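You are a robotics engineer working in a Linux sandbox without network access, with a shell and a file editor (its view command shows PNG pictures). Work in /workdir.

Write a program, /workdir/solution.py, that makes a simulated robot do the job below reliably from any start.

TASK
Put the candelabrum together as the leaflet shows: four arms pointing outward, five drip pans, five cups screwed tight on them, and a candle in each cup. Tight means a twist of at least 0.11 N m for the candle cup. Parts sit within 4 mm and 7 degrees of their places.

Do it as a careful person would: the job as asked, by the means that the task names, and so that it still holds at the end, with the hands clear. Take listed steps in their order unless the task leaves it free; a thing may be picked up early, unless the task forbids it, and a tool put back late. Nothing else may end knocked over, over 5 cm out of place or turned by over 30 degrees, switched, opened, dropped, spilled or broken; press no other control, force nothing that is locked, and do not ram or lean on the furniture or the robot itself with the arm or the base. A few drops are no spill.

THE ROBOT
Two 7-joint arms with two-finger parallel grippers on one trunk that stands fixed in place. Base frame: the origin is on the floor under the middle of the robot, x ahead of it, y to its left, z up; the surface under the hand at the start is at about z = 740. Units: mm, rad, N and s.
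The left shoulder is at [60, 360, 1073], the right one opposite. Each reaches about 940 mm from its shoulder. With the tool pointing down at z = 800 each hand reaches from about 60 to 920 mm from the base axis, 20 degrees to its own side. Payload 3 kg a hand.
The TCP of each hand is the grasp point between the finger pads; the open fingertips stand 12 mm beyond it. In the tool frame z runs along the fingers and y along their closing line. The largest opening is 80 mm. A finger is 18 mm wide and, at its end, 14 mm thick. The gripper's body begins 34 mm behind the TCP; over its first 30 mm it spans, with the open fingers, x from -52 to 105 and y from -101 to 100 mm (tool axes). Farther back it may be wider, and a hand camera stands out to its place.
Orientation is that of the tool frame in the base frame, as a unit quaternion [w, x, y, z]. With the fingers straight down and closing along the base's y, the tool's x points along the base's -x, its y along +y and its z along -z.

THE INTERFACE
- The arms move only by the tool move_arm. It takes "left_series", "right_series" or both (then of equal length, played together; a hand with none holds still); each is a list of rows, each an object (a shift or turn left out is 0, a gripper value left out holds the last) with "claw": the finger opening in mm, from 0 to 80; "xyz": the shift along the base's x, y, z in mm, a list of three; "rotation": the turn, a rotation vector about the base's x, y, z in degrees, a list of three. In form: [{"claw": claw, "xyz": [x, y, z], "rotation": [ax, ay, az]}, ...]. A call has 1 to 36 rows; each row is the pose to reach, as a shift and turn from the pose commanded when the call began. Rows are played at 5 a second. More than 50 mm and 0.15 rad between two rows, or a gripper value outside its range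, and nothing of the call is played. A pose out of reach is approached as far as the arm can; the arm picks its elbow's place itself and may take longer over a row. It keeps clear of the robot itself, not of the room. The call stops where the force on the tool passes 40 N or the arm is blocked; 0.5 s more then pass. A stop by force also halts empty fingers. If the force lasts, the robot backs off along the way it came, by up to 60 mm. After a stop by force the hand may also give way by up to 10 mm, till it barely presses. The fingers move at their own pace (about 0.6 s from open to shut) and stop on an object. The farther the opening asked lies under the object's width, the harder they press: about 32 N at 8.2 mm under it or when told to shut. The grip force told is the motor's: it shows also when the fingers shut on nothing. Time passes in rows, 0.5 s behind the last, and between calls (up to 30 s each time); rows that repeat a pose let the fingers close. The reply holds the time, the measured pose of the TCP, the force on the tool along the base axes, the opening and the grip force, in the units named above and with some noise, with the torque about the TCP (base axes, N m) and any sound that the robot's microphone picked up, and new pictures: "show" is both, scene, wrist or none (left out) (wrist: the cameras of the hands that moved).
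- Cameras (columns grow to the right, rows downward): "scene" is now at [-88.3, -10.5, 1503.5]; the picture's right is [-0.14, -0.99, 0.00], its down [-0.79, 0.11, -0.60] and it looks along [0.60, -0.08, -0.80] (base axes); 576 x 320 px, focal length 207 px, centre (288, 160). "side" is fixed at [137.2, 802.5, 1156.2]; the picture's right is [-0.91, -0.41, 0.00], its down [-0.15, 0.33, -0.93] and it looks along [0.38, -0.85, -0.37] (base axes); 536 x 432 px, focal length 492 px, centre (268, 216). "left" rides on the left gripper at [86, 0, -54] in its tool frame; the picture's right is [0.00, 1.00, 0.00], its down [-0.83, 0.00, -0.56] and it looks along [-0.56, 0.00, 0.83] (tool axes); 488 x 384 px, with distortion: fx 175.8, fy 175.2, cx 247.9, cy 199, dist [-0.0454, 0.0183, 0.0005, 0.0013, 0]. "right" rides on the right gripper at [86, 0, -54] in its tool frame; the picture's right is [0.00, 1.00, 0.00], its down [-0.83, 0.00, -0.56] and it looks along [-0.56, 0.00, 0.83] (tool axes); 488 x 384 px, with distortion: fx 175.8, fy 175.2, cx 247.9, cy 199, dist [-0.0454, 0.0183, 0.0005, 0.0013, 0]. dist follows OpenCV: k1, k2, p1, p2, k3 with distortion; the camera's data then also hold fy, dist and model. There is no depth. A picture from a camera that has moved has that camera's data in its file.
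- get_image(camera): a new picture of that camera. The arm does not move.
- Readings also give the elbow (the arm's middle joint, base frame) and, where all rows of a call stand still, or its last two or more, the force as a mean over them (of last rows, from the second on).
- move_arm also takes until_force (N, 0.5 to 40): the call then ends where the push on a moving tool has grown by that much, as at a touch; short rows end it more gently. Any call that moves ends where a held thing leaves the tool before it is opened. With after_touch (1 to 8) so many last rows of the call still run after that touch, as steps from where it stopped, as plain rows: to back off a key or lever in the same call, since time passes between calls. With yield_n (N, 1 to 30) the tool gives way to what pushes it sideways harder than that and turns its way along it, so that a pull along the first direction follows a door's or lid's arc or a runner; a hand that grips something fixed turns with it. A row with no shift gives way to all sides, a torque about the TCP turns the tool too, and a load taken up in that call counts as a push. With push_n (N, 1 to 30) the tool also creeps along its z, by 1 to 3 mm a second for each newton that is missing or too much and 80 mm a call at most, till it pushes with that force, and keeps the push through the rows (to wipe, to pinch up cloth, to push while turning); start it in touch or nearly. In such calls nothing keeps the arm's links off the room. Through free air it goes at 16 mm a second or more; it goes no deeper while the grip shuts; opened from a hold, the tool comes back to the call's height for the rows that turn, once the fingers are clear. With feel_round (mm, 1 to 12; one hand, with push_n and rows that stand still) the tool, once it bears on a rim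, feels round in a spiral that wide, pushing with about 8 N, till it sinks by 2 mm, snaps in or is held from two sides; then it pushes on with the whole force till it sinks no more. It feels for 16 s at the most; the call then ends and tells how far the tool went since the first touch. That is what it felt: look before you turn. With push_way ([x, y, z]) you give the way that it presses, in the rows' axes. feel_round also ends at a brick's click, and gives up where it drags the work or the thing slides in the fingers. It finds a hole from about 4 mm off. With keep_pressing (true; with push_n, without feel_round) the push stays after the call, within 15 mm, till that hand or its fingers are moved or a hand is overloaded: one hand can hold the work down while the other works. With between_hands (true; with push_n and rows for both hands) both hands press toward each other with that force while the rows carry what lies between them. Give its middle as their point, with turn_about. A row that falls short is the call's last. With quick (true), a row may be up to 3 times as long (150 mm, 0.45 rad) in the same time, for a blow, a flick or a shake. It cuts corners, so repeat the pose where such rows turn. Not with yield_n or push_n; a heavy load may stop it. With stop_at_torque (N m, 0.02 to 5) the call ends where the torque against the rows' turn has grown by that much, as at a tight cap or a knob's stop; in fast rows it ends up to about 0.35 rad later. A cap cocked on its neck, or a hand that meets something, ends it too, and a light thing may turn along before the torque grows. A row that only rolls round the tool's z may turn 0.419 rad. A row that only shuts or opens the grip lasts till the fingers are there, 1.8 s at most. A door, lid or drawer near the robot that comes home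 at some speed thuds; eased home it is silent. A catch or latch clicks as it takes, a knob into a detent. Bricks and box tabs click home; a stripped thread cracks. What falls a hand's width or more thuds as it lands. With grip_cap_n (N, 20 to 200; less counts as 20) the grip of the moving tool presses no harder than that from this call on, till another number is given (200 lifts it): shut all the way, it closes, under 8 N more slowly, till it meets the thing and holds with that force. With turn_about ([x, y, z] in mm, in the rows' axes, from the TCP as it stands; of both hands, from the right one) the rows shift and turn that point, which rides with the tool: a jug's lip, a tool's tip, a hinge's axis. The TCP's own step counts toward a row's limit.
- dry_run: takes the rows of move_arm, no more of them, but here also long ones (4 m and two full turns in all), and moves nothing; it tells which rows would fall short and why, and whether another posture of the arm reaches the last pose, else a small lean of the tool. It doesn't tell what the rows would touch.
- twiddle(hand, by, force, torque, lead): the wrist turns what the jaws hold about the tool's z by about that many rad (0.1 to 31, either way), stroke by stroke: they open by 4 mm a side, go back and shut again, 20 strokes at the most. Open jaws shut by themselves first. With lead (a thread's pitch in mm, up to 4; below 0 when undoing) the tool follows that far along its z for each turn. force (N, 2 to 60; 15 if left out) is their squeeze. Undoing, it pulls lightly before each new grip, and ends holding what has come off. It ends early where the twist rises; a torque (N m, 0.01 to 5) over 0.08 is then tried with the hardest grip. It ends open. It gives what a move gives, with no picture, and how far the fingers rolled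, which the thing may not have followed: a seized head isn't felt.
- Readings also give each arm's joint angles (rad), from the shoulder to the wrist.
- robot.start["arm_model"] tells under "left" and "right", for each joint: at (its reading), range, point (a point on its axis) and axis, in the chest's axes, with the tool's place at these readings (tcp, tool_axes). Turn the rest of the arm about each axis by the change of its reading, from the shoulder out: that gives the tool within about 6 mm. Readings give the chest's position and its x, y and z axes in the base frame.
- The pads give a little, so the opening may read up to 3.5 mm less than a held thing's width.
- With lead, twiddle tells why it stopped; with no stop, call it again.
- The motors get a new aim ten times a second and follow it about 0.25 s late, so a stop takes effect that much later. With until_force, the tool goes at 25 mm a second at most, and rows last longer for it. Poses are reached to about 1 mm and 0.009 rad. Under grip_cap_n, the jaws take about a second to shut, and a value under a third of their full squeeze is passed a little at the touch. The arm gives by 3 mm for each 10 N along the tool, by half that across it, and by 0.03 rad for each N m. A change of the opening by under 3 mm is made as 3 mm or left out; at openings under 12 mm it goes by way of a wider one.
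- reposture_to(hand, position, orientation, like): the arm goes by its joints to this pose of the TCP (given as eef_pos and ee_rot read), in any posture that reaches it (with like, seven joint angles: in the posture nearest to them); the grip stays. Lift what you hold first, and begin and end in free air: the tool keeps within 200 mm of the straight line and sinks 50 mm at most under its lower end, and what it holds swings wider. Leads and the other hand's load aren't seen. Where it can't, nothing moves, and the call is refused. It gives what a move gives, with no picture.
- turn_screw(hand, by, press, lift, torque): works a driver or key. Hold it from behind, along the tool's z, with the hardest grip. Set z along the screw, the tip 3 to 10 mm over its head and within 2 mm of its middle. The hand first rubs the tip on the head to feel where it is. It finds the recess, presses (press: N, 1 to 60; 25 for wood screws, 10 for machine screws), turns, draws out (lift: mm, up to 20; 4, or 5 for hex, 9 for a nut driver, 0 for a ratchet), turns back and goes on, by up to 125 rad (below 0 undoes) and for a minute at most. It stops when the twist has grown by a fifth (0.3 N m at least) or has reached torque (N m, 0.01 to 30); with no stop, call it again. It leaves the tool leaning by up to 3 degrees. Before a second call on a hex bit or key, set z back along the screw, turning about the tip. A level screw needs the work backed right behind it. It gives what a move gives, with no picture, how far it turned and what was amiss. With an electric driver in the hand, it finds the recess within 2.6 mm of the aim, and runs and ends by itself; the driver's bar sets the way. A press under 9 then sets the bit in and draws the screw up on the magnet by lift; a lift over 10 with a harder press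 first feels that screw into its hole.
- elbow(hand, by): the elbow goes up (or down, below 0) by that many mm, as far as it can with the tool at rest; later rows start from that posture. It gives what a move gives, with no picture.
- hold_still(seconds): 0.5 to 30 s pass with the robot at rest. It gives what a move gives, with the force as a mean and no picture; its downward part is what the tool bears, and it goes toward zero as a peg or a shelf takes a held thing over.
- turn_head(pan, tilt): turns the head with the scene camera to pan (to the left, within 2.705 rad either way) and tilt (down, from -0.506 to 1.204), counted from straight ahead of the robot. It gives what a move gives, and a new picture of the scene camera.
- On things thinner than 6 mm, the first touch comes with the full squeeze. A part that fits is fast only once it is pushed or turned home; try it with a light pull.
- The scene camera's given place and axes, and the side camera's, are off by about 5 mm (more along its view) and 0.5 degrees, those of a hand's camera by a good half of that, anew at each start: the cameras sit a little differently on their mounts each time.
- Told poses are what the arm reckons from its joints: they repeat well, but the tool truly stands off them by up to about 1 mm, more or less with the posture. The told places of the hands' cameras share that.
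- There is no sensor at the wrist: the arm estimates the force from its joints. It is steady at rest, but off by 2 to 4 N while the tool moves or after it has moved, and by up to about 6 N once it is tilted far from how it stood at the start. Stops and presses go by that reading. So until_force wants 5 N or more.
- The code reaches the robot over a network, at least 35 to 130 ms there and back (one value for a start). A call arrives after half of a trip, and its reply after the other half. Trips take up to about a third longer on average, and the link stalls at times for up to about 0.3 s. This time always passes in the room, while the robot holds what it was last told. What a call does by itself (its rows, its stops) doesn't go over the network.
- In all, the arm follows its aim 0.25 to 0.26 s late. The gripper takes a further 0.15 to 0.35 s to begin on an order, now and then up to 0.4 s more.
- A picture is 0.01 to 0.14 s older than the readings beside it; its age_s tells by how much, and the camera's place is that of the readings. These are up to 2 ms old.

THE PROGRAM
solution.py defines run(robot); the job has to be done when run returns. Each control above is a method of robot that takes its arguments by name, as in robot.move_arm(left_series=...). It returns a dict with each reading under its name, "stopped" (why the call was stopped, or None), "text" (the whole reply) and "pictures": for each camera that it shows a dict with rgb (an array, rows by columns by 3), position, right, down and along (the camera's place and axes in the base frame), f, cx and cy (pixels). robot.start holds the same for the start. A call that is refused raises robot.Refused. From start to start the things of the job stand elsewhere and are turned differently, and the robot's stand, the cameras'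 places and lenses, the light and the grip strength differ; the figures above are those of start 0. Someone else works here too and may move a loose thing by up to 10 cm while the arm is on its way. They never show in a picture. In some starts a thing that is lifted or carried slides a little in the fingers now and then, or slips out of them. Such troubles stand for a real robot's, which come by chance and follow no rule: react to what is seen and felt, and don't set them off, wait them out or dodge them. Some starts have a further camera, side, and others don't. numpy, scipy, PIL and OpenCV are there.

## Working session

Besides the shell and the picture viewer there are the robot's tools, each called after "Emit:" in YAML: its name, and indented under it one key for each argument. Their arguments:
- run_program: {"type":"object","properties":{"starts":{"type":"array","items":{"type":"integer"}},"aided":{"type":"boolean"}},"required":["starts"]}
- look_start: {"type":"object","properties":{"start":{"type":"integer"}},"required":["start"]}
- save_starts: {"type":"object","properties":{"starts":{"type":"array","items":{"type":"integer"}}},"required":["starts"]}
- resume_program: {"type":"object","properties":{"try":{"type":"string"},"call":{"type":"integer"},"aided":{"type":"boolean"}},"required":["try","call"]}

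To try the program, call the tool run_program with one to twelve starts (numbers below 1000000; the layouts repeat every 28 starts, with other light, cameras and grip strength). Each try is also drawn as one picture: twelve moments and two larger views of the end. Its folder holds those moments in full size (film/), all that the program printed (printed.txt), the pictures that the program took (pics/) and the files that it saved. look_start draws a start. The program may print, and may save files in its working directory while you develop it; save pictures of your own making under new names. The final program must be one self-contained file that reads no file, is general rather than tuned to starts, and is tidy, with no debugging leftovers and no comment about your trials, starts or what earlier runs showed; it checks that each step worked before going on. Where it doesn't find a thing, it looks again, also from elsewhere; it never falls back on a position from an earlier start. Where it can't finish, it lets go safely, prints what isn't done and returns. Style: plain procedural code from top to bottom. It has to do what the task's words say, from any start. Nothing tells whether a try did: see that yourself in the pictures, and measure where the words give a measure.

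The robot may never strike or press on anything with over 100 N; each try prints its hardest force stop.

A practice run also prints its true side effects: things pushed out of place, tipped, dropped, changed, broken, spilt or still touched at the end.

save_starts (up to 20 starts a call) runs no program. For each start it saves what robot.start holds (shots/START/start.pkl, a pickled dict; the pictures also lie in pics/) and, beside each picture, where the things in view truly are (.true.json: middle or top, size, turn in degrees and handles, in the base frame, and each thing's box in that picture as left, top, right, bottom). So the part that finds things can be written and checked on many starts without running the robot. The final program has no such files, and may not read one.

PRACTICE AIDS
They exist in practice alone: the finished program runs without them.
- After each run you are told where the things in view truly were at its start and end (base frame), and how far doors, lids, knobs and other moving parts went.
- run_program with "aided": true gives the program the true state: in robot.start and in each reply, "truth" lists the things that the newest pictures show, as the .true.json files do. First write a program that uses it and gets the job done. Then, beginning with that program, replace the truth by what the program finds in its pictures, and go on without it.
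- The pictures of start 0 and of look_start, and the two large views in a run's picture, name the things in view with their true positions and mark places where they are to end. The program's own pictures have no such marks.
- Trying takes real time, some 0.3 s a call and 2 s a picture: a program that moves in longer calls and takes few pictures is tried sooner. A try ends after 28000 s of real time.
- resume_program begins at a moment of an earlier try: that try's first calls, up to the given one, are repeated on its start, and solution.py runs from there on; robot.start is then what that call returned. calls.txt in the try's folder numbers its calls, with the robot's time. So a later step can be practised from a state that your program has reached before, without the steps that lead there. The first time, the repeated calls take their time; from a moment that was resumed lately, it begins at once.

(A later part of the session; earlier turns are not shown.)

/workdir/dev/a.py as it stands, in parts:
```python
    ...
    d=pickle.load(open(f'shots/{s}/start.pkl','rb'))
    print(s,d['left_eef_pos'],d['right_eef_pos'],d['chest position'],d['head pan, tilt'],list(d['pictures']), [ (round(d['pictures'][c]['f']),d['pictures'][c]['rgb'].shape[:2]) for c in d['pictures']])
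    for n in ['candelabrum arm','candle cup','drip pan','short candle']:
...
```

```bash
cd /workdir && cat > dev/lib0.py <<'E'
import numpy as np, cv2, pickle, time
from scipy.spatial.transform import Rotation as Rot
S={}
def pose(h):
    r=S['r']; q=r[h+'_ee_rot']
    return np.array(r[h+'_eef_pos'],float), Rot.from_quat([q[1],q[2],q[3],q[0]]).as_matrix()
def down(yaw,tilt=0):
    # yaw: direction in which the camera looks (deg); tilt: lean of fingers toward that direction
    return Rot.from_euler('z',yaw,degrees=True).as_matrix()@Rot.from_euler('y',-tilt,degrees=True).as_matrix()@np.diag([-1.,1,-1])
def brief(h,tag=''):
    r=S['r']; p,R=pose(h)
    print(tag,'t=%.1f'%r['time_s'],h[0],p,'yaw %.1f'%np.degrees(np.arctan2(-R[1,0],-R[0,0])),'F',r[h+'_wrist_force'],'T',r[h+'_wrist_torque'],'gap',r[h+'_finger_gap'],'gf',r[h+'_grasp_force'],'stop',r['stopped'])
def go(h,p=None,R=None,claw=None,step=45,hold=0,**kw):
    robot=S['robot']
    p0,R0=pose(h)
    p=p0 if p is None else np.array(p,float); R=R0 if R is None else R
    rv=Rot.from_matrix(R@R0.T).as_rotvec()
    n=max(1,int(np.ceil(max(np.linalg.norm(p-p0)/step,np.linalg.norm(rv)/0.14))))
    if n+hold>36:
        go(h,(p+p0)/2,Rot.from_rotvec(rv/2).as_matrix()@R0,claw,step)
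        return go(h,p,R,claw,step,hold,**kw)
    rows=[]
    for i in list(range(1,n+1))+[n]*hold:
        row={'xyz':((p-p0)*i/n).tolist(),'rotation':(np.degrees(rv)*i/n).tolist()}
        if claw is not None: row['claw']=claw
        rows.append(row)
    S['r']=robot.move_arm(**{h+'_series':rows},**kw)
    return S['r']
def snap(h,name):
    r=S['robot'].get_image(camera=h)
    pickle.dump(r,open(name+'.pkl','wb'))
    return r
def cam_at(h,c,R):
    go(h,np.array(c)-R@np.array([86,0,-54.]),R,hold=1)
E
cat dev/lib0.py > solution.py; cat >> solution.py <<'E'
def run(robot):
    S['robot']=robot; S['r']=robot.start
    print([a for a in dir(robot) if not a.startswith('_')])
    print(robot.start.keys())
    print([t['name'] for t in robot.start['truth']] if isinstance(robot.start['truth'],list) else robot.start['truth'])
    B=np.array([480,-107,0.])
    h='right'
    go('left',[450,350,1080])
    go(h,[640,-100,1020],down(0,10)); brief(h); r=snap(h,'leaf'); print(r.keys()); print(r['text']); print(r['truth'])
    go(h,B+[0,0,980],down(0)); brief(h); print(S['r']['text'])
    i=0
    for yaw in [0,45,90,135,90,0,-45,-90]:
        go(h,B+[0,0,905],down(yaw),hold=1); brief(h); print(S['r']['right_joint angles']); r=snap(h,'base%d'%i); i+=1
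        print([t['name'] for t in r['truth']])
    go(h,B+[0,0,980],down(0))
    go(h,B+[0,-120,980],down(90))
    go(h,B+[0,-80,850],down(90,0),hold=1); brief(h); snap(h,'base%d'%i); i+=1
    go(h,B+[0,-80,810],down(90,10),hold=1); brief(h); snap(h,'base%d'%i); i+=1
    go(h,B+[0,-80,780],down(90,10),hold=1); brief(h); snap(h,'base%d'%i); i+=1
    go(h,B+[0,-120,980],down(90))
    go(h,B+[0,0,980],down(0,-34))
    cam_at(h,B+[0,0,1000],down(0,-34)); brief(h); snap(h,'base%d'%i); i+=1
E
```

```text
(no output)
```

Emit:
run_program:
  starts: [0]
  aided: true

```text
start 0: the program ran to its end; ended at 38 s after 32 calls; force stops 0; side effects: none; picture: runs/003_start0/film.png
truly, at the start (base frame, mm): candelabrum arm middle [551.0, 19.0, 761.0], turned 164.0 degrees; candelabrum arm middle [646.0, -182.0, 761.0], turned -19.0 degrees; candelabrum arm middle [349.0, 202.0, 766.0], turned -86.0 degrees; candelabrum arm middle [366.0, -260.0, 761.0], turned -87.0 degrees; drip pan middle [670.0, 209.0, 746.0], turned 144.0 degrees; short candle middle [330.0, -471.0, 790.0], turned -89.0 degrees; drip pan middle [394.0, 363.0, 746.0], turned -18.0 degrees; short candle middle [383.0, -469.0, 790.0], turned -89.0 degrees; drip pan middle [381.0, -150.0, 746.0], turned 98.0 degrees; short candle middle [436.0, -468.0, 790.0], turned -89.0 degrees; drip pan middle [513.0, 296.0, 746.0], turned 72.0 degrees; short candle middle [489.0, -467.0, 790.0], turned -89.0 degrees; drip pan middle [641.0, 97.0, 746.0], turned 6.0 degrees; short candle middle [542.0, -466.0, 790.0], turned -89.0 degrees; candle cup middle [296.0, -116.0, 756.0], turned -146.0 degrees; candle cup middle [615.0, -356.0, 756.0], turned 118.0 degrees
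truly, at the end (base frame, mm): candelabrum arm middle [551.0, 19.0, 761.0], turned 164.0 degrees; candelabrum arm middle [646.0, -182.0, 761.0], turned -19.0 degrees; candelabrum arm middle [349.0, 202.0, 766.0], turned -86.0 degrees; candelabrum arm middle [366.0, -260.0, 761.0], turned -87.0 degrees; drip pan middle [670.0, 209.0, 746.0], turned 144.0 degrees; short candle middle [330.0, -471.0, 790.0], turned -89.0 degrees; drip pan middle [394.0, 363.0, 746.0], turned -18.0 degrees; short candle middle [383.0, -469.0, 790.0], turned -89.0 degrees; drip pan middle [381.0, -150.0, 746.0], turned 98.0 degrees; short candle middle [436.0, -468.0, 790.0], turned -89.0 degrees; drip pan middle [513.0, 296.0, 746.0], turned 72.0 degrees; short candle middle [489.0, -467.0, 790.0], turned -89.0 degrees; drip pan middle [641.0, 97.0, 746.0], turned 6.0 degrees; short candle middle [542.0, -466.0, 790.0], turned -89.0 degrees; candle cup middle [296.0, -116.0, 756.0], turned -146.0 degrees; candle cup middle [615.0, -356.0, 756.0], turned 118.0 degrees
e cup', 'candle cup']
 t=11.7 r [ 480.1 -107.7  904.7] yaw 135.3 F [-0.4, -0.8, -0.9] T [0.29, -0.04, -0.09] gap 79.9 gf 0.1 stop None
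[0.143, 0.11, 0.393, 2.429, -0.068, 0.613, -1.772]
['candelabrum arm', 'candelabrum arm', 'candelabrum arm', 'candelabrum arm', 'drip pan', 'short candle', 'drip pan', 'short candle', 'drip pan', 'short candle', 'drip pan', 'short candle', 'drip pan', 'short candle', 'candle cup', 'candle cup']
 t=13.7 r [ 479.5 -106.8  904.9] yaw 89.6 F [-0.7, -0.5, 0.5] T [0.26, -0.13, -0.01] gap 79.9 gf 0.1 stop None
[0.202, 0.106, 0.337, 2.433, -0.07, 0.606, -0.97]
['candelabrum arm', 'candelabrum arm', 'candelabrum arm', 'candelabrum arm', 'drip pan', 'short candle', 'drip pan', 'short candle', 'drip pan', 'short candle', 'drip pan', 'short candle', 'drip pan', 'short candle', 'candle cup', 'candle cup']
 t=16.9 r [ 480.4 -106.8  905. ] yaw 0.1 F [-0.9, -0.5, -0.7] T [0.12, 0.0, -0.13] gap 79.9 gf 0.1 stop None
[0.305, 0.105, 0.234, 2.429, -0.045, 0.607, 0.574]
['candelabrum arm', 'candelabrum arm', 'candelabrum arm', 'candelabrum arm', 'drip pan', 'short candle', 'drip pan', 'short candle', 'drip pan', 'short candle', 'drip pan', 'short candle', 'drip pan', 'short candle', 'candle cup', 'candle cup']
 t=18.9 r [ 480.  -107.2  905.4] yaw -45.2 F [-0.9, -1.7, 0.0] T [0.25, -0.03, -0.13] gap 79.9 gf 0.1 stop None
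[0.356, 0.103, 0.183, 2.426, -0.035, 0.616, 1.356]
['candelabrum arm', 'candelabrum arm', 'candelabrum arm', 'candelabrum arm', 'drip pan', 'short candle', 'drip pan', 'short candle', 'drip pan', 'short candle', 'drip pan', 'short candle', 'drip pan', 'short candle', 'candle cup', 'candle cup']
 t=21.3 r [ 480.4 -106.9  905.1] yaw -89.7 F [-0.8, -1.9, -1.0] T [0.25, -0.11, -0.12] gap 79.9 gf 0.1 stop None
[0.812, 0.105, -0.265, 2.429, 0.052, 0.609, 2.068]
['candelabrum arm', 'candelabrum arm', 'candelabrum arm', 'candelabrum arm', 'drip pan', 'short candle', 'drip pan', 'short candle', 'drip pan', 'short candle', 'drip pan', 'short candle', 'drip pan', 'short candle', 'candle cup', 'candle cup']
 t=28.8 r [ 480.  -187.4  850.6] yaw 89.8 F [0.1, -1.4, -0.5] T [0.24, 0.07, -0.05] gap 79.9 gf 0.1 stop None
 t=30.0 r [ 480.1 -187.1  809.6] yaw 90.2 F [-1.4, -1.3, -1.1] T [0.37, -0.13, -0.04] gap 79.9 gf 0.1 stop None
 t=31.0 r [ 479.2 -186.6  779.9] yaw 89.8 F [0.1, -1.2, -1.0] T [0.36, 0.01, 0.07] gap 79.9 gf 0.1 stop None
 t=38.2 r [ 520.5 -107.5  906.9] yaw -0.1 F [-1.3, -0.1, -0.6] T [0.16, -0.08, 0.2] gap 79.9 gf 0.1 stop None
```

```bash
cd /workdir; ls runs/003_start0 runs/003_start0/pics runs/003_start0/film; head -c 3500 runs/003_start0/printed.txt | cut -c1-600; head -5 runs/003_start0/calls.txt | cut -c1-300; cat > dev/mont.py <<'E'
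import sys,cv2,numpy as np,pickle
def load(f):
    if f.endswith('.pkl'):
        r=pickle.load(open(f,'rb')); p=list(r['pictures'].values())[0]; return p['rgb'][:,:,::-1].copy()
    return cv2.imread(f)
if __name__=='__main__':
    out=sys.argv[1]; cols=int(sys.argv[2]); sc=float(sys.argv[3])
    args=sys.argv[4:]; crop=None
    if args[0].startswith('crop='): crop=[int(x) for x in args[0][5:].split(',')]; args=args[1:]
    ims=[]
    for f in args:
        im=load(f)
        if crop: im=im[crop[1]:crop[3],crop[0]:crop[2]]
        im=cv2.resize(im,None,fx=sc,fy=sc,interpolation=cv2.INTER_CUBIC)
        cv2.putText(im,f.split('/')[-1][:-4],(4,16),0,0.55,(0,0,255),2)
        ims.append(im)
    H=max(i.shape[0] for i in ims); W=max(i.shape[1] for i in ims)
    ims=[cv2.copyMakeBorder(i,0,H-i.shape[0],0,W-i.shape[1],cv2.BORDER_CONSTANT) for i in ims]
    while len(ims)%cols: ims.append(ims[0]*0)
    cv2.imwrite(out,np.vstack([np.hstack(ims[i:i+cols]) for i in range(0,len(ims),cols)]))
E
cd runs/003_start0; python3 ../../dev/mont.py ../../view/a.png 2 2 leaf.pkl base0.pkl base8.pkl base9.pkl base10.pkl base11.pkl
```

```text
runs/003_start0:
base0.pkl
base1.pkl
base10.pkl
base11.pkl
base2.pkl
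base3.pkl
base4.pkl
base5.pkl
base6.pkl
base7.pkl
base8.pkl
base9.pkl
calls.txt
film
film.png
leaf.pkl
pics
printed.txt
solution.py

runs/003_start0/film:
00_0s.png
01_6s.png
02_6s.png
03_12s.png
04_17s.png
05_17s.png
06_24s.png
07_24s.png
08_30s.png
09_37s.png
10_37s.png
11_38s.png

runs/003_start0/pics:
000_left.json
000_left.png
000_right.json
000_right.png
000_scene.json
000_scene.png
000_side.json
000_side.png
003_right.json
003_right.png
007_right.json
007_right.png
009_right.json
009_right.png
011_right.json
011_right.png
014_right.json
014_right.png
016_right.json
016_right.png
019_right.json
019_right.png
021_right.json
021_right.png
023_right.json
023_right.png
028_right.json
028_right.png
031_right.json
031_right.png
033_right.json
033_right.png
038_right.json
038_right.png
['Refused', 'start']
dict_keys(['stopped', 'text', 'time_s', 'left_eef_pos', 'left_ee_rot', 'left_wrist_force', 'left_wrist_torque', 'left_finger_gap', 'left_grasp_force', 'left_joint angles', 'left_elbow', 'right_eef_pos', 'right_ee_rot', 'right_wrist_force', 'right_wrist_torque', 'right_finger_gap', 'right_grasp_force', 'right_joint angles', 'right_elbow', 'chest position', 'chest axes', 'head pan, tilt', 'truth', 'pictures', 'arm_model'])
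['candelabrum arm', 'candelabrum arm', 'candelabrum arm', 'candelabrum arm', 'drip pan', 'short candle', 'drip pan', 'short candle', 'drip pan', 'short candle', 'drip pan', 'short candle', 'drip pan', 'short candle', 'candle cup', 'candle cup']
 t=2.9 r [ 640.5  -99.4 1020.6] yaw -0.1 F [-0.2, -1.0, -1.7] T [0.06, -0.21, -0.12] gap 79.9 gf 0.0 stop None
dict_keys(['stopped', 'text', 'taken', 'truth', 'pictures'])
taken
[{'name': 'candelabrum arm', 'centre': [551.0, 19.0, 761.0], 'size': [106.0, 22.0, 46.0], 'yaw': 164.0, 'tilt': 2, 'foot_top_z': [736.0, 786.0]}, {'name': 'candelabrum arm', 'centre': [646.0, -182.0, 761.0], 'size': [106.0, 22.0, 46.0], 'yaw': -19.0, 'tilt': 2, 'foot_top_z': [736.0, 786.0]}, {'name': 'candelabrum arm', 'centre': [349.0, 202.0, 766.0], 'size': [106.0, 22.0, 46.0], 'yaw': -86.0, 'tilt': 3, 'foot_top_z': [740.0, 792.0]}, {'name': 'candelabrum arm', 'centre': [366.0, -260.0, 761.0], 'size': [106.0, 22.0, 46.0], 'yaw': -87.0, 'tilt': 2, 'foot_top_z': [736.0, 786.0]}, {'name': 'drip
 t=4.5 r [ 479.5 -107.8  980. ] yaw 0.3 F [0.1, -2.2, -0.8] T [0.3, 0.09, -0.16] gap 79.9 gf 0.1 stop None
time_s: 4.5
left_eef_pos: [449.6, 349.9, 1080.2]
left_ee_rot: [0.0, 0.0, 1.0, 0.0]
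left_wrist_force: [-0.9, -0.2, 2.8]
left_wrist_torque: [0.01, -0.1, 0.05]
left_finger_gap: 79.9
left_grasp_force: 0.1
left_joint angles: [0.133, -0.496, -0.099, 2.541, -0.
1 1.6 s move_arm
2 2.9 s move_arm
3 3.0 s get_image
4 4.5 s move_arm
5 5.7 s move_arm
```

View /workdir/view/a.png

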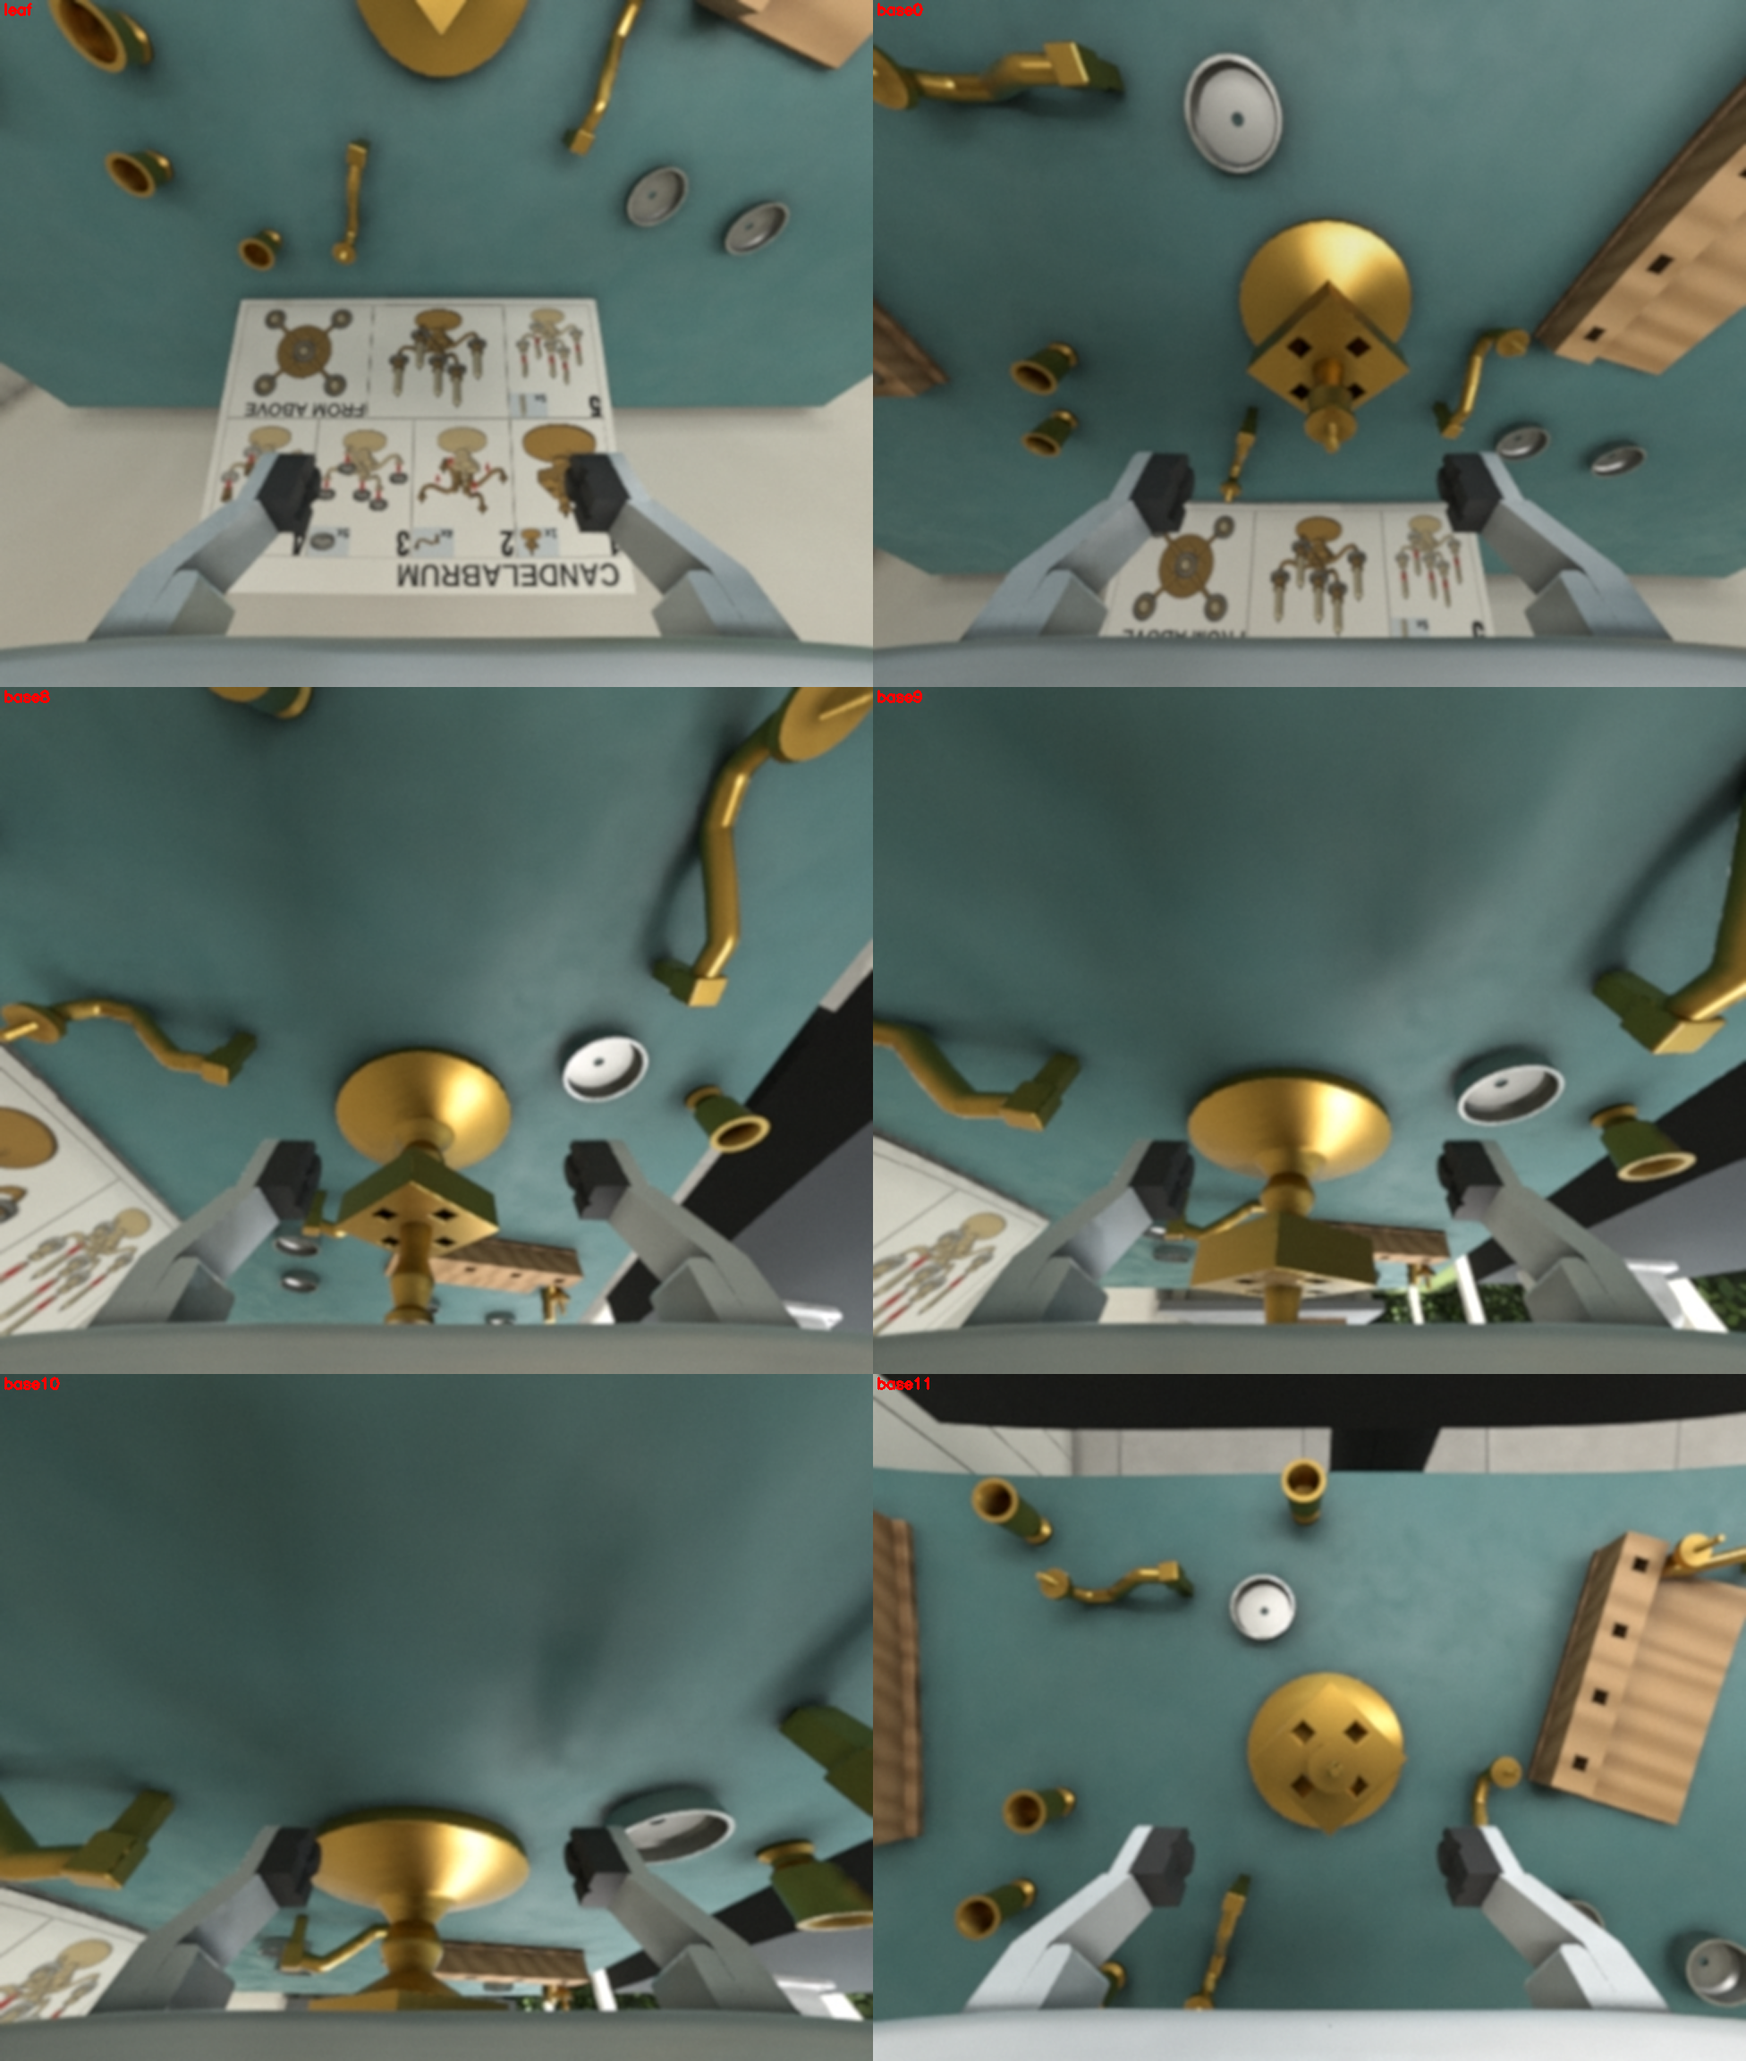

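```bash
cd /workdir && cat dev/lib0.py > solution.py; cat >> solution.py <<'E'
def show(h,name,dist,off,yaws):
    robot=S['robot']
    c=robot.start['pictures']['side']
    p,R=pose(h); go(h,[p[0],p[1],1000])
    S['r']=robot.hold_still(seconds=1); brief(h,'weigh '+name)
    snap(h,name+'_hand')
    go(h,[400,450,1080],down(25))
    R0=np.c_[c['right'],np.cross(c['down'],c['right']),c['down']]
    for i,y in enumerate(yaws):
        R1=Rot.from_rotvec(-c['down']*np.radians(y)).as_matrix()@Rot.from_matrix(R0).as_matrix()
        go(h,c['position']+dist*c['along']-R1@np.array(off),R1,hold=2); brief(h,name)
        r=robot.get_image(camera='side'); r['pose']=pose(h); pickle.dump(r,open('%s%d.pkl'%(name,i),'wb'))
    for i,t in enumerate([40,75]):
        R1=Rot.from_rotvec(-c['right']*np.radians(t)).as_matrix()@Rot.from_matrix(R0).as_matrix()
        go(h,c['position']+dist*c['along']-R1@np.array(off),R1,hold=2); brief(h,name)
        r=robot.get_image(camera='side'); r['pose']=pose(h); pickle.dump(r,open('%s_u%d.pkl'%(name,i),'wb'))
        if name=='base': break
    go(h,[400,450,1080],down(25))
    go(h,[p[0],p[1],1000],R)
    go(h,p+[0,0,20],R); go(h,p+[0,0,0.5],R,step=8); go(h,claw=80,hold=2); go(h,[p[0],p[1],980])
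def pick(h,xy,z,yaw,op,name):
    go(h,[xy[0],xy[1],980],down(yaw),claw=op)
    S['r']=S['robot'].hold_still(seconds=1); brief(h,'empty')
    go(h,[xy[0],xy[1],z+60],down(yaw),hold=1); snap(h,name+'_above')
    go(h,[xy[0],xy[1],z],down(yaw),step=15,hold=1); brief(h); snap(h,name+'_at')
    go(h,claw=0,hold=3); brief(h,'gripped')
def run(robot):
    S['robot']=robot; S['r']=robot.start
    h='left'
    go('right',[450,-420,1080])
    a=np.radians(164); c=np.array([551,19])-40*np.array([np.cos(a),np.sin(a)])
    pick(h,c,774,-16,50,'arm')
    show(h,'arm',150,[40,0,12],[0,45,90])
    pick(h,[513,296],757,0,75,'pan')
    show(h,'pan',130,[0,0,12],[0,90])
    pick(h,[296,-116],770,-40,60,'cup')
    show(h,'cup',130,[0,0,18],[0,90])
    pick(h,[480,-107],818,-45,80,'base')
    show(h,'base',200,[0,0,30],[0,45,90])
E
cat > dev/cam.py <<'E'
import numpy as np,cv2,pickle
def pic(f):
    r=pickle.load(open(f,'rb')); return list(r['pictures'].values())[0]
def ray(p,uv):
    K=np.array([[p['f'],0,p['cx']],[0,p.get('fy',p['f']),p['cy']],[0,0,1.]])
    n=cv2.undistortPointsIter(np.array(uv,float).reshape(-1,1,2),K,np.array(p.get('dist',np.zeros(5)),float),None,None,(3,30,1e-8)).reshape(-1,2)
    d=n[:,:1]*p['right']+n[:,1:]*p['down']+p['along']
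    return d/np.linalg.norm(d,axis=1,keepdims=True)
def proj(p,X):
    X=np.atleast_2d(X)-p['position']
    x=X@p['right']/(X@p['along']); y=X@p['down']/(X@p['along'])
    k1,k2,p1,p2,k3=p.get('dist',np.zeros(5)); r=x*x+y*y; s=1+k1*r+k2*r*r+k3*r**3
    return np.c_[p['f']*(x*s+2*p1*x*y+p2*(r+2*x*x))+p['cx'],p.get('fy',p['f'])*(y*s+p1*(r+2*y*y)+2*p2*x*y)+p['cy']]
def tri(obs):
    A=np.zeros((3,3));b=np.zeros(3)
    for p,uv in obs:
        d=ray(p,uv)[0]; M=np.eye(3)-np.outer(d,d); A+=M; b+=M@p['position']
    X=np.linalg.solve(A,b)
    return X,[np.round(proj(p,X)[0]-uv,2) for p,uv in obs]
def ortho(p,c,half,res):
    n=int(2*half/res); g=(np.arange(n)-n/2+.5)*res
    X=np.stack([c[0]-g[:,None]+0*g[None],c[1]-g[None]+0*g[:,None],np.full((n,n),c[2])],-1).reshape(-1,3)
    uv=proj(p,X).reshape(n,n,2).astype(np.float32)
    return cv2.remap(p['rgb'],uv[...,0],uv[...,1],cv2.INTER_CUBIC)[:,:,::-1].copy()
E
cat > dev/c.py <<'E'
import sys; sys.path.insert(0,'dev')
from cam import *
P=[pic(f'runs/003_start0/base{i}.pkl') for i in [0,1,2,3,6,7,8,11]]
rows=[np.hstack([ortho(p,[480,-107,z],50,0.5) for p in P]) for z in (815,825,860)]
cv2.imwrite('view/a.png',np.vstack(rows))
E
python3 dev/c.py
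```

```text
(no output)
```

View /workdir/view/a.png

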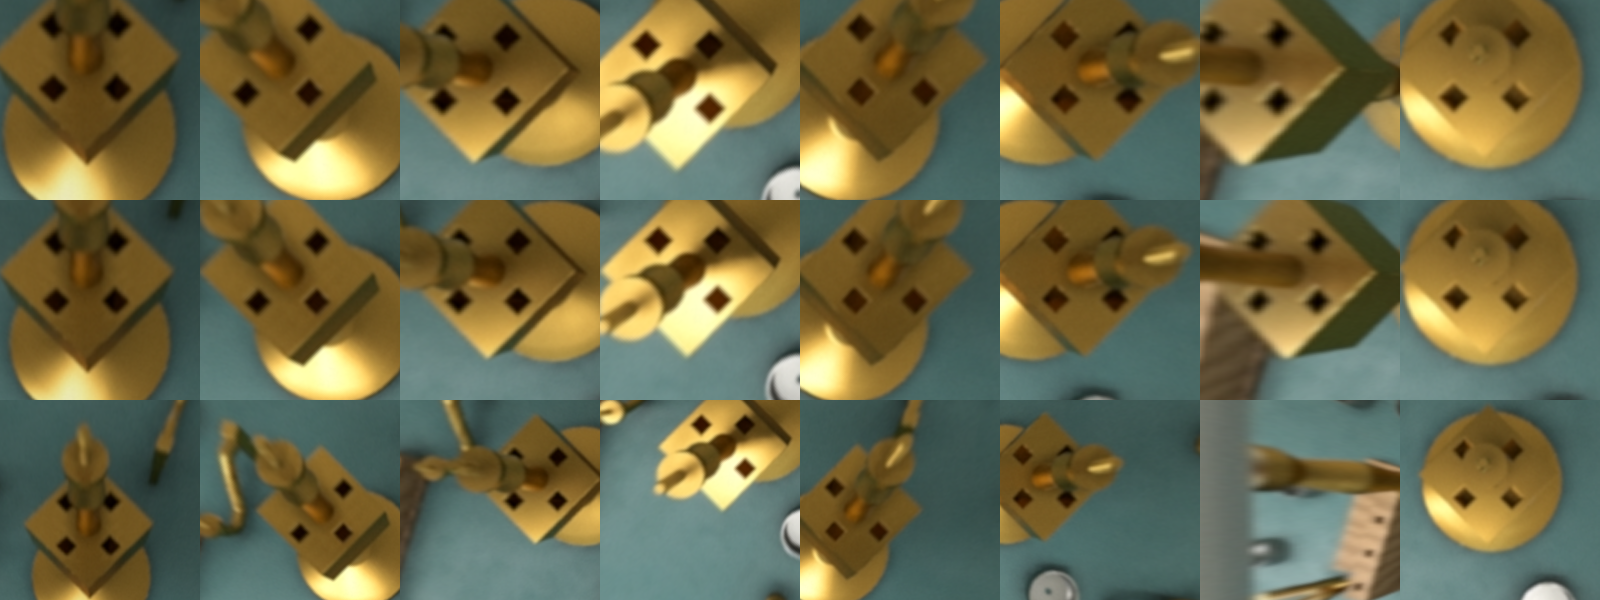

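```bash
cd /workdir && sed -i "s/pick(h,\[480,-107\],818,-45,80,'base')/pick(h,[495,-100],856,-45,60,'base')/; s/show(h,'base',200,\[0,0,30\]/show(h,'base',200,[0,0,45]/" solution.py
```

```text
(no output)
```

Emit:
run_program:
  starts: [0]
  aided: true

```text
start 0: the program ran to its end; ended at 159 s after 103 calls; force stops 0; side effects: candelabrum foot on the floor; picture: runs/004_start0/film.png
truly, at the start (base frame, mm): candelabrum arm middle [551.0, 19.0, 761.0], turned 164.0 degrees; candelabrum arm middle [646.0, -182.0, 761.0], turned -19.0 degrees; candelabrum arm middle [349.0, 202.0, 766.0], turned -86.0 degrees; candelabrum arm middle [366.0, -260.0, 761.0], turned -87.0 degrees; drip pan middle [670.0, 209.0, 746.0], turned 144.0 degrees; short candle middle [330.0, -471.0, 790.0], turned -89.0 degrees; drip pan middle [394.0, 363.0, 746.0], turned -18.0 degrees; short candle middle [383.0, -469.0, 790.0], turned -89.0 degrees; drip pan middle [381.0, -150.0, 746.0], turned 98.0 degrees; short candle middle [436.0, -468.0, 790.0], turned -89.0 degrees; drip pan middle [513.0, 296.0, 746.0], turned 72.0 degrees; short candle middle [489.0, -467.0, 790.0], turned -89.0 degrees; drip pan middle [641.0, 97.0, 746.0], turned 6.0 degrees; short candle middle [542.0, -466.0, 790.0], turned -89.0 degrees; candle cup middle [296.0, -116.0, 756.0], turned -146.0 degrees; candle cup middle [615.0, -356.0, 756.0], turned 118.0 degrees
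truly, at the end (base frame, mm): candelabrum arm middle [551.0, 19.0, 761.0], turned 164.0 degrees; candelabrum arm middle [646.0, -182.0, 761.0], turned -19.0 degrees; candelabrum arm middle [349.0, 202.0, 766.0], turned -86.0 degrees; candelabrum arm middle [366.0, -260.0, 761.0], turned -87.0 degrees; drip pan middle [670.0, 209.0, 746.0], turned 144.0 degrees; short candle middle [330.0, -471.0, 790.0], turned -89.0 degrees; drip pan middle [394.0, 363.0, 746.0], turned -18.0 degrees; short candle middle [383.0, -469.0, 790.0], turned -89.0 degrees; drip pan middle [381.0, -150.0, 746.0], turned 98.0 degrees; short candle middle [436.0, -468.0, 790.0], turned -89.0 degrees; drip pan middle [512.0, 298.0, 746.0], turned 72.0 degrees; short candle middle [489.0, -467.0, 790.0], turned -89.0 degrees; drip pan middle [641.0, 97.0, 746.0], turned 6.0 degrees; short candle middle [542.0, -466.0, 790.0], turned -89.0 degrees; candle cup middle [297.0, -116.0, 756.0], turned -147.0 degrees; candle cup middle [615.0, -356.0, 756.0], turned 118.0 degrees
6.2 l [ 513.9  297.1 1000.2] yaw 0.1 F [-2.1, 0.7, 0.0] T [0.02, -0.27, 0.01] gap 46.9 gf 31.7 stop None
pan t=60.4 l [ 188.3  688.  1119.3] yaw 24.2 F [0.7, -1.1, -0.2] T [0.16, 0.01, 0.23] gap 46.9 gf 32.1 stop None
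pan t=63.8 l [ 189.4  688.1 1119.7] yaw 114.0 F [-0.1, 0.1, -0.8] T [0.05, -0.1, 0.01] gap 46.9 gf 32.1 stop None
pan t=67.4 l [ 191.3  682.4 1113.9] yaw 24.4 F [0.3, -0.6, -0.7] T [0.03, 0.05, 0.15] gap 46.9 gf 31.6 stop None
pan t=69.0 l [ 191.6  682.2 1108.3] yaw 24.3 F [1.7, -1.8, -3.0] T [0.01, 0.32, 0.1] gap 46.9 gf 32.4 stop None
empty t=85.5 l [ 296.3 -116.2  980.8] yaw -39.9 F [0.9, 0.1, 0.3] T [0.11, 0.12, -0.01] gap 60.1 gf 0.0 stop None
 t=88.7 l [ 296.1 -116.5  770.2] yaw -40.2 F [-0.4, 1.4, 0.0] T [-0.1, -0.1, 0.11] gap 60.1 gf 0.1 stop None
gripped t=90.5 l [ 296.  -116.   770.2] yaw -40.0 F [-0.2, 1.0, 2.3] T [-0.05, -0.12, 0.12] gap 27.4 gf 31.9 stop None
weigh cup t=93.8 l [ 295.8 -115.9  999.8] yaw -40.0 F [-1.2, -0.1, -2.7] T [0.13, -0.18, 0.02] gap 27.4 gf 32.1 stop None
cup t=99.6 l [ 190.5  685.9 1125.3] yaw 24.1 F [0.9, 0.5, -0.3] T [0.09, -0.06, 0.08] gap 27.4 gf 32.2 stop None
cup t=103.0 l [ 189.8  686.6 1124.7] yaw 114.2 F [-0.7, 0.2, -0.7] T [-0.01, -0.13, 0.05] gap 27.4 gf 32.0 stop None
cup t=106.6 l [ 193.4  677.2 1116.7] yaw 24.3 F [-0.2, -1.2, -0.2] T [-0.08, 0.21, 0.01] gap 27.4 gf 32.1 stop None
cup t=108.2 l [ 195.2  677.4 1108.5] yaw 24.4 F [1.6, -2.3, -1.6] T [-0.15, 0.25, 0.08] gap 27.4 gf 31.5 stop None
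empty t=124.7 l [494.6 -99.4 980.6] yaw -45.0 F [-0.4, 0.9, 0.3] T [-0.06, -0.13, -0.05] gap 60.1 gf 0.1 stop None
 t=128.2 l [494.5 -99.4 855.8] yaw -45.0 F [0.4, 0.0, 0.9] T [0.01, -0.04, 0.2] gap 60.1 gf 0.1 stop None
gripped t=130.7 l [493.9 -99.7 856. ] yaw -45.0 F [-2.0, 0.5, 0.8] T [0.15, -0.15, 0.26] gap 21.8 gf 31.9 stop None
weigh base t=134.3 l [ 495.1 -100.9 1001. ] yaw -45.0 F [1.6, 1.0, -18.7] T [-0.03, 0.13, 0.04] gap 21.8 gf 32.0 stop None
base t=139.7 l [ 221.4  617.9 1125.3] yaw 24.0 F [-0.5, 0.3, 1.9] T [-0.08, -0.01, 0.09] gap 0.0 gf 24.0 stop stopped in row 8 (left hand): the held thing left the tool; the commanded pose is now the measured one
base t=142.6 l [ 219.9  617.9 1123.2] yaw 67.4 F [0.5, -1.5, 0.6] T [0.11, 0.04, 0.07] gap 0.0 gf 23.9 stop None
base t=144.8 l [ 221.1  618.4 1124.3] yaw 114.0 F [-1.3, 1.7, 1.3] T [-0.13, -0.21, -0.05] gap 0.0 gf 23.6 stop None
base t=148.4 l [ 229.8  597.1 1104.1] yaw 24.2 F [0.1, -1.7, 1.7] T [-0.16, 0.07, -0.01] gap 0.0 gf 23.8 stop None
```

```bash
cd /workdir/runs/004_start0; head -14 printed.txt; python3 ../../dev/mont.py ../../view/a.png 3 1.5 crop=70,80,470,350 arm0.pkl arm1.pkl arm2.pkl arm_u0.pkl arm_u1.pkl pan0.pkl pan1.pkl pan_u0.pkl pan_u1.pkl cup1.pkl cup_u0.pkl cup_u1.pkl;  python3 ../../dev/mont.py ../../view/b.png 4 1.3 crop=90,100,400,384 arm_above.pkl arm_at.pkl arm_hand.pkl base_above.pkl pan_above.pkl pan_at.pkl pan_hand.pkl base_at.pkl cup_above.pkl cup_at.pkl cup_hand.pkl base_hand.pkl
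```

```text
empty t=4.7 l [588.5   7.9 979.7] yaw -16.0 F [-1.1, 0.2, 0.5] T [-0.04, -0.07, 0.04] gap 50.2 gf 0.1 stop None
 t=8.0 l [590.1   7.3 773.9] yaw -15.9 F [-0.3, 0.2, 1.3] T [-0.02, -0.12, 0.09] gap 50.2 gf 0.0 stop None
gripped t=9.8 l [590.1   7.4 774. ] yaw -15.9 F [0.0, -0.1, 1.3] T [-0.02, -0.16, 0.09] gap 13.9 gf 32.1 stop None
weigh arm t=13.1 l [ 590.2    6.8 1000.3] yaw -15.9 F [0.9, -0.2, -0.5] T [-0.01, -0.01, 0.11] gap 13.9 gf 31.8 stop None
arm t=19.8 l [ 232.1  688.1 1111.8] yaw 24.5 F [-1.3, 1.2, 0.0] T [-0.16, -0.28, 0.07] gap 13.9 gf 32.0 stop None
arm t=22.0 l [ 211.4  706.9 1122.2] yaw 66.8 F [-0.3, -0.1, -0.6] T [0.12, -0.12, -0.05] gap 13.9 gf 32.5 stop None
arm t=24.2 l [ 180.8  704.9 1127.8] yaw 114.4 F [0.8, 1.5, -1.3] T [-0.05, 0.15, 0.04] gap 13.9 gf 31.9 stop None
arm t=27.9 l [ 235.5  682.2 1106.1] yaw 24.5 F [0.6, 0.7, -2.4] T [0.0, 0.15, 0.1] gap 13.9 gf 31.9 stop None
arm t=29.9 l [ 235.8  681.  1100.3] yaw 24.2 F [-0.1, -2.2, -1.8] T [-0.24, 0.28, -0.17] gap 13.9 gf 31.4 stop None
empty t=46.4 l [512.1 294.9 979.8] yaw 0.1 F [1.3, 1.0, 1.3] T [-0.11, 0.01, 0.13] gap 74.6 gf 0.0 stop None
 t=50.7 l [514.  297.1 757.6] yaw 0.1 F [0.0, 1.2, -0.2] T [-0.04, -0.04, -0.02] gap 74.6 gf 0.1 stop None
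gripped t=52.9 l [513.9 296.9 756.9] yaw 0.1 F [0.3, 1.2, 1.1] T [-0.01, 0.02, -0.01] gap 46.9 gf 32.4 stop None
weigh pan t=56.2 l [ 513.9  297.1 1000.2] yaw 0.1 F [-2.1, 0.7, 0.0] T [0.02, -0.27, 0.01] gap 46.9 gf 31.7 stop None
pan t=60.4 l [ 188.3  688.  1119.3] yaw 24.2 F [0.7, -1.1, -0.2] T [0.16, 0.01, 0.23] gap 46.9 gf 32.1 stop None
```

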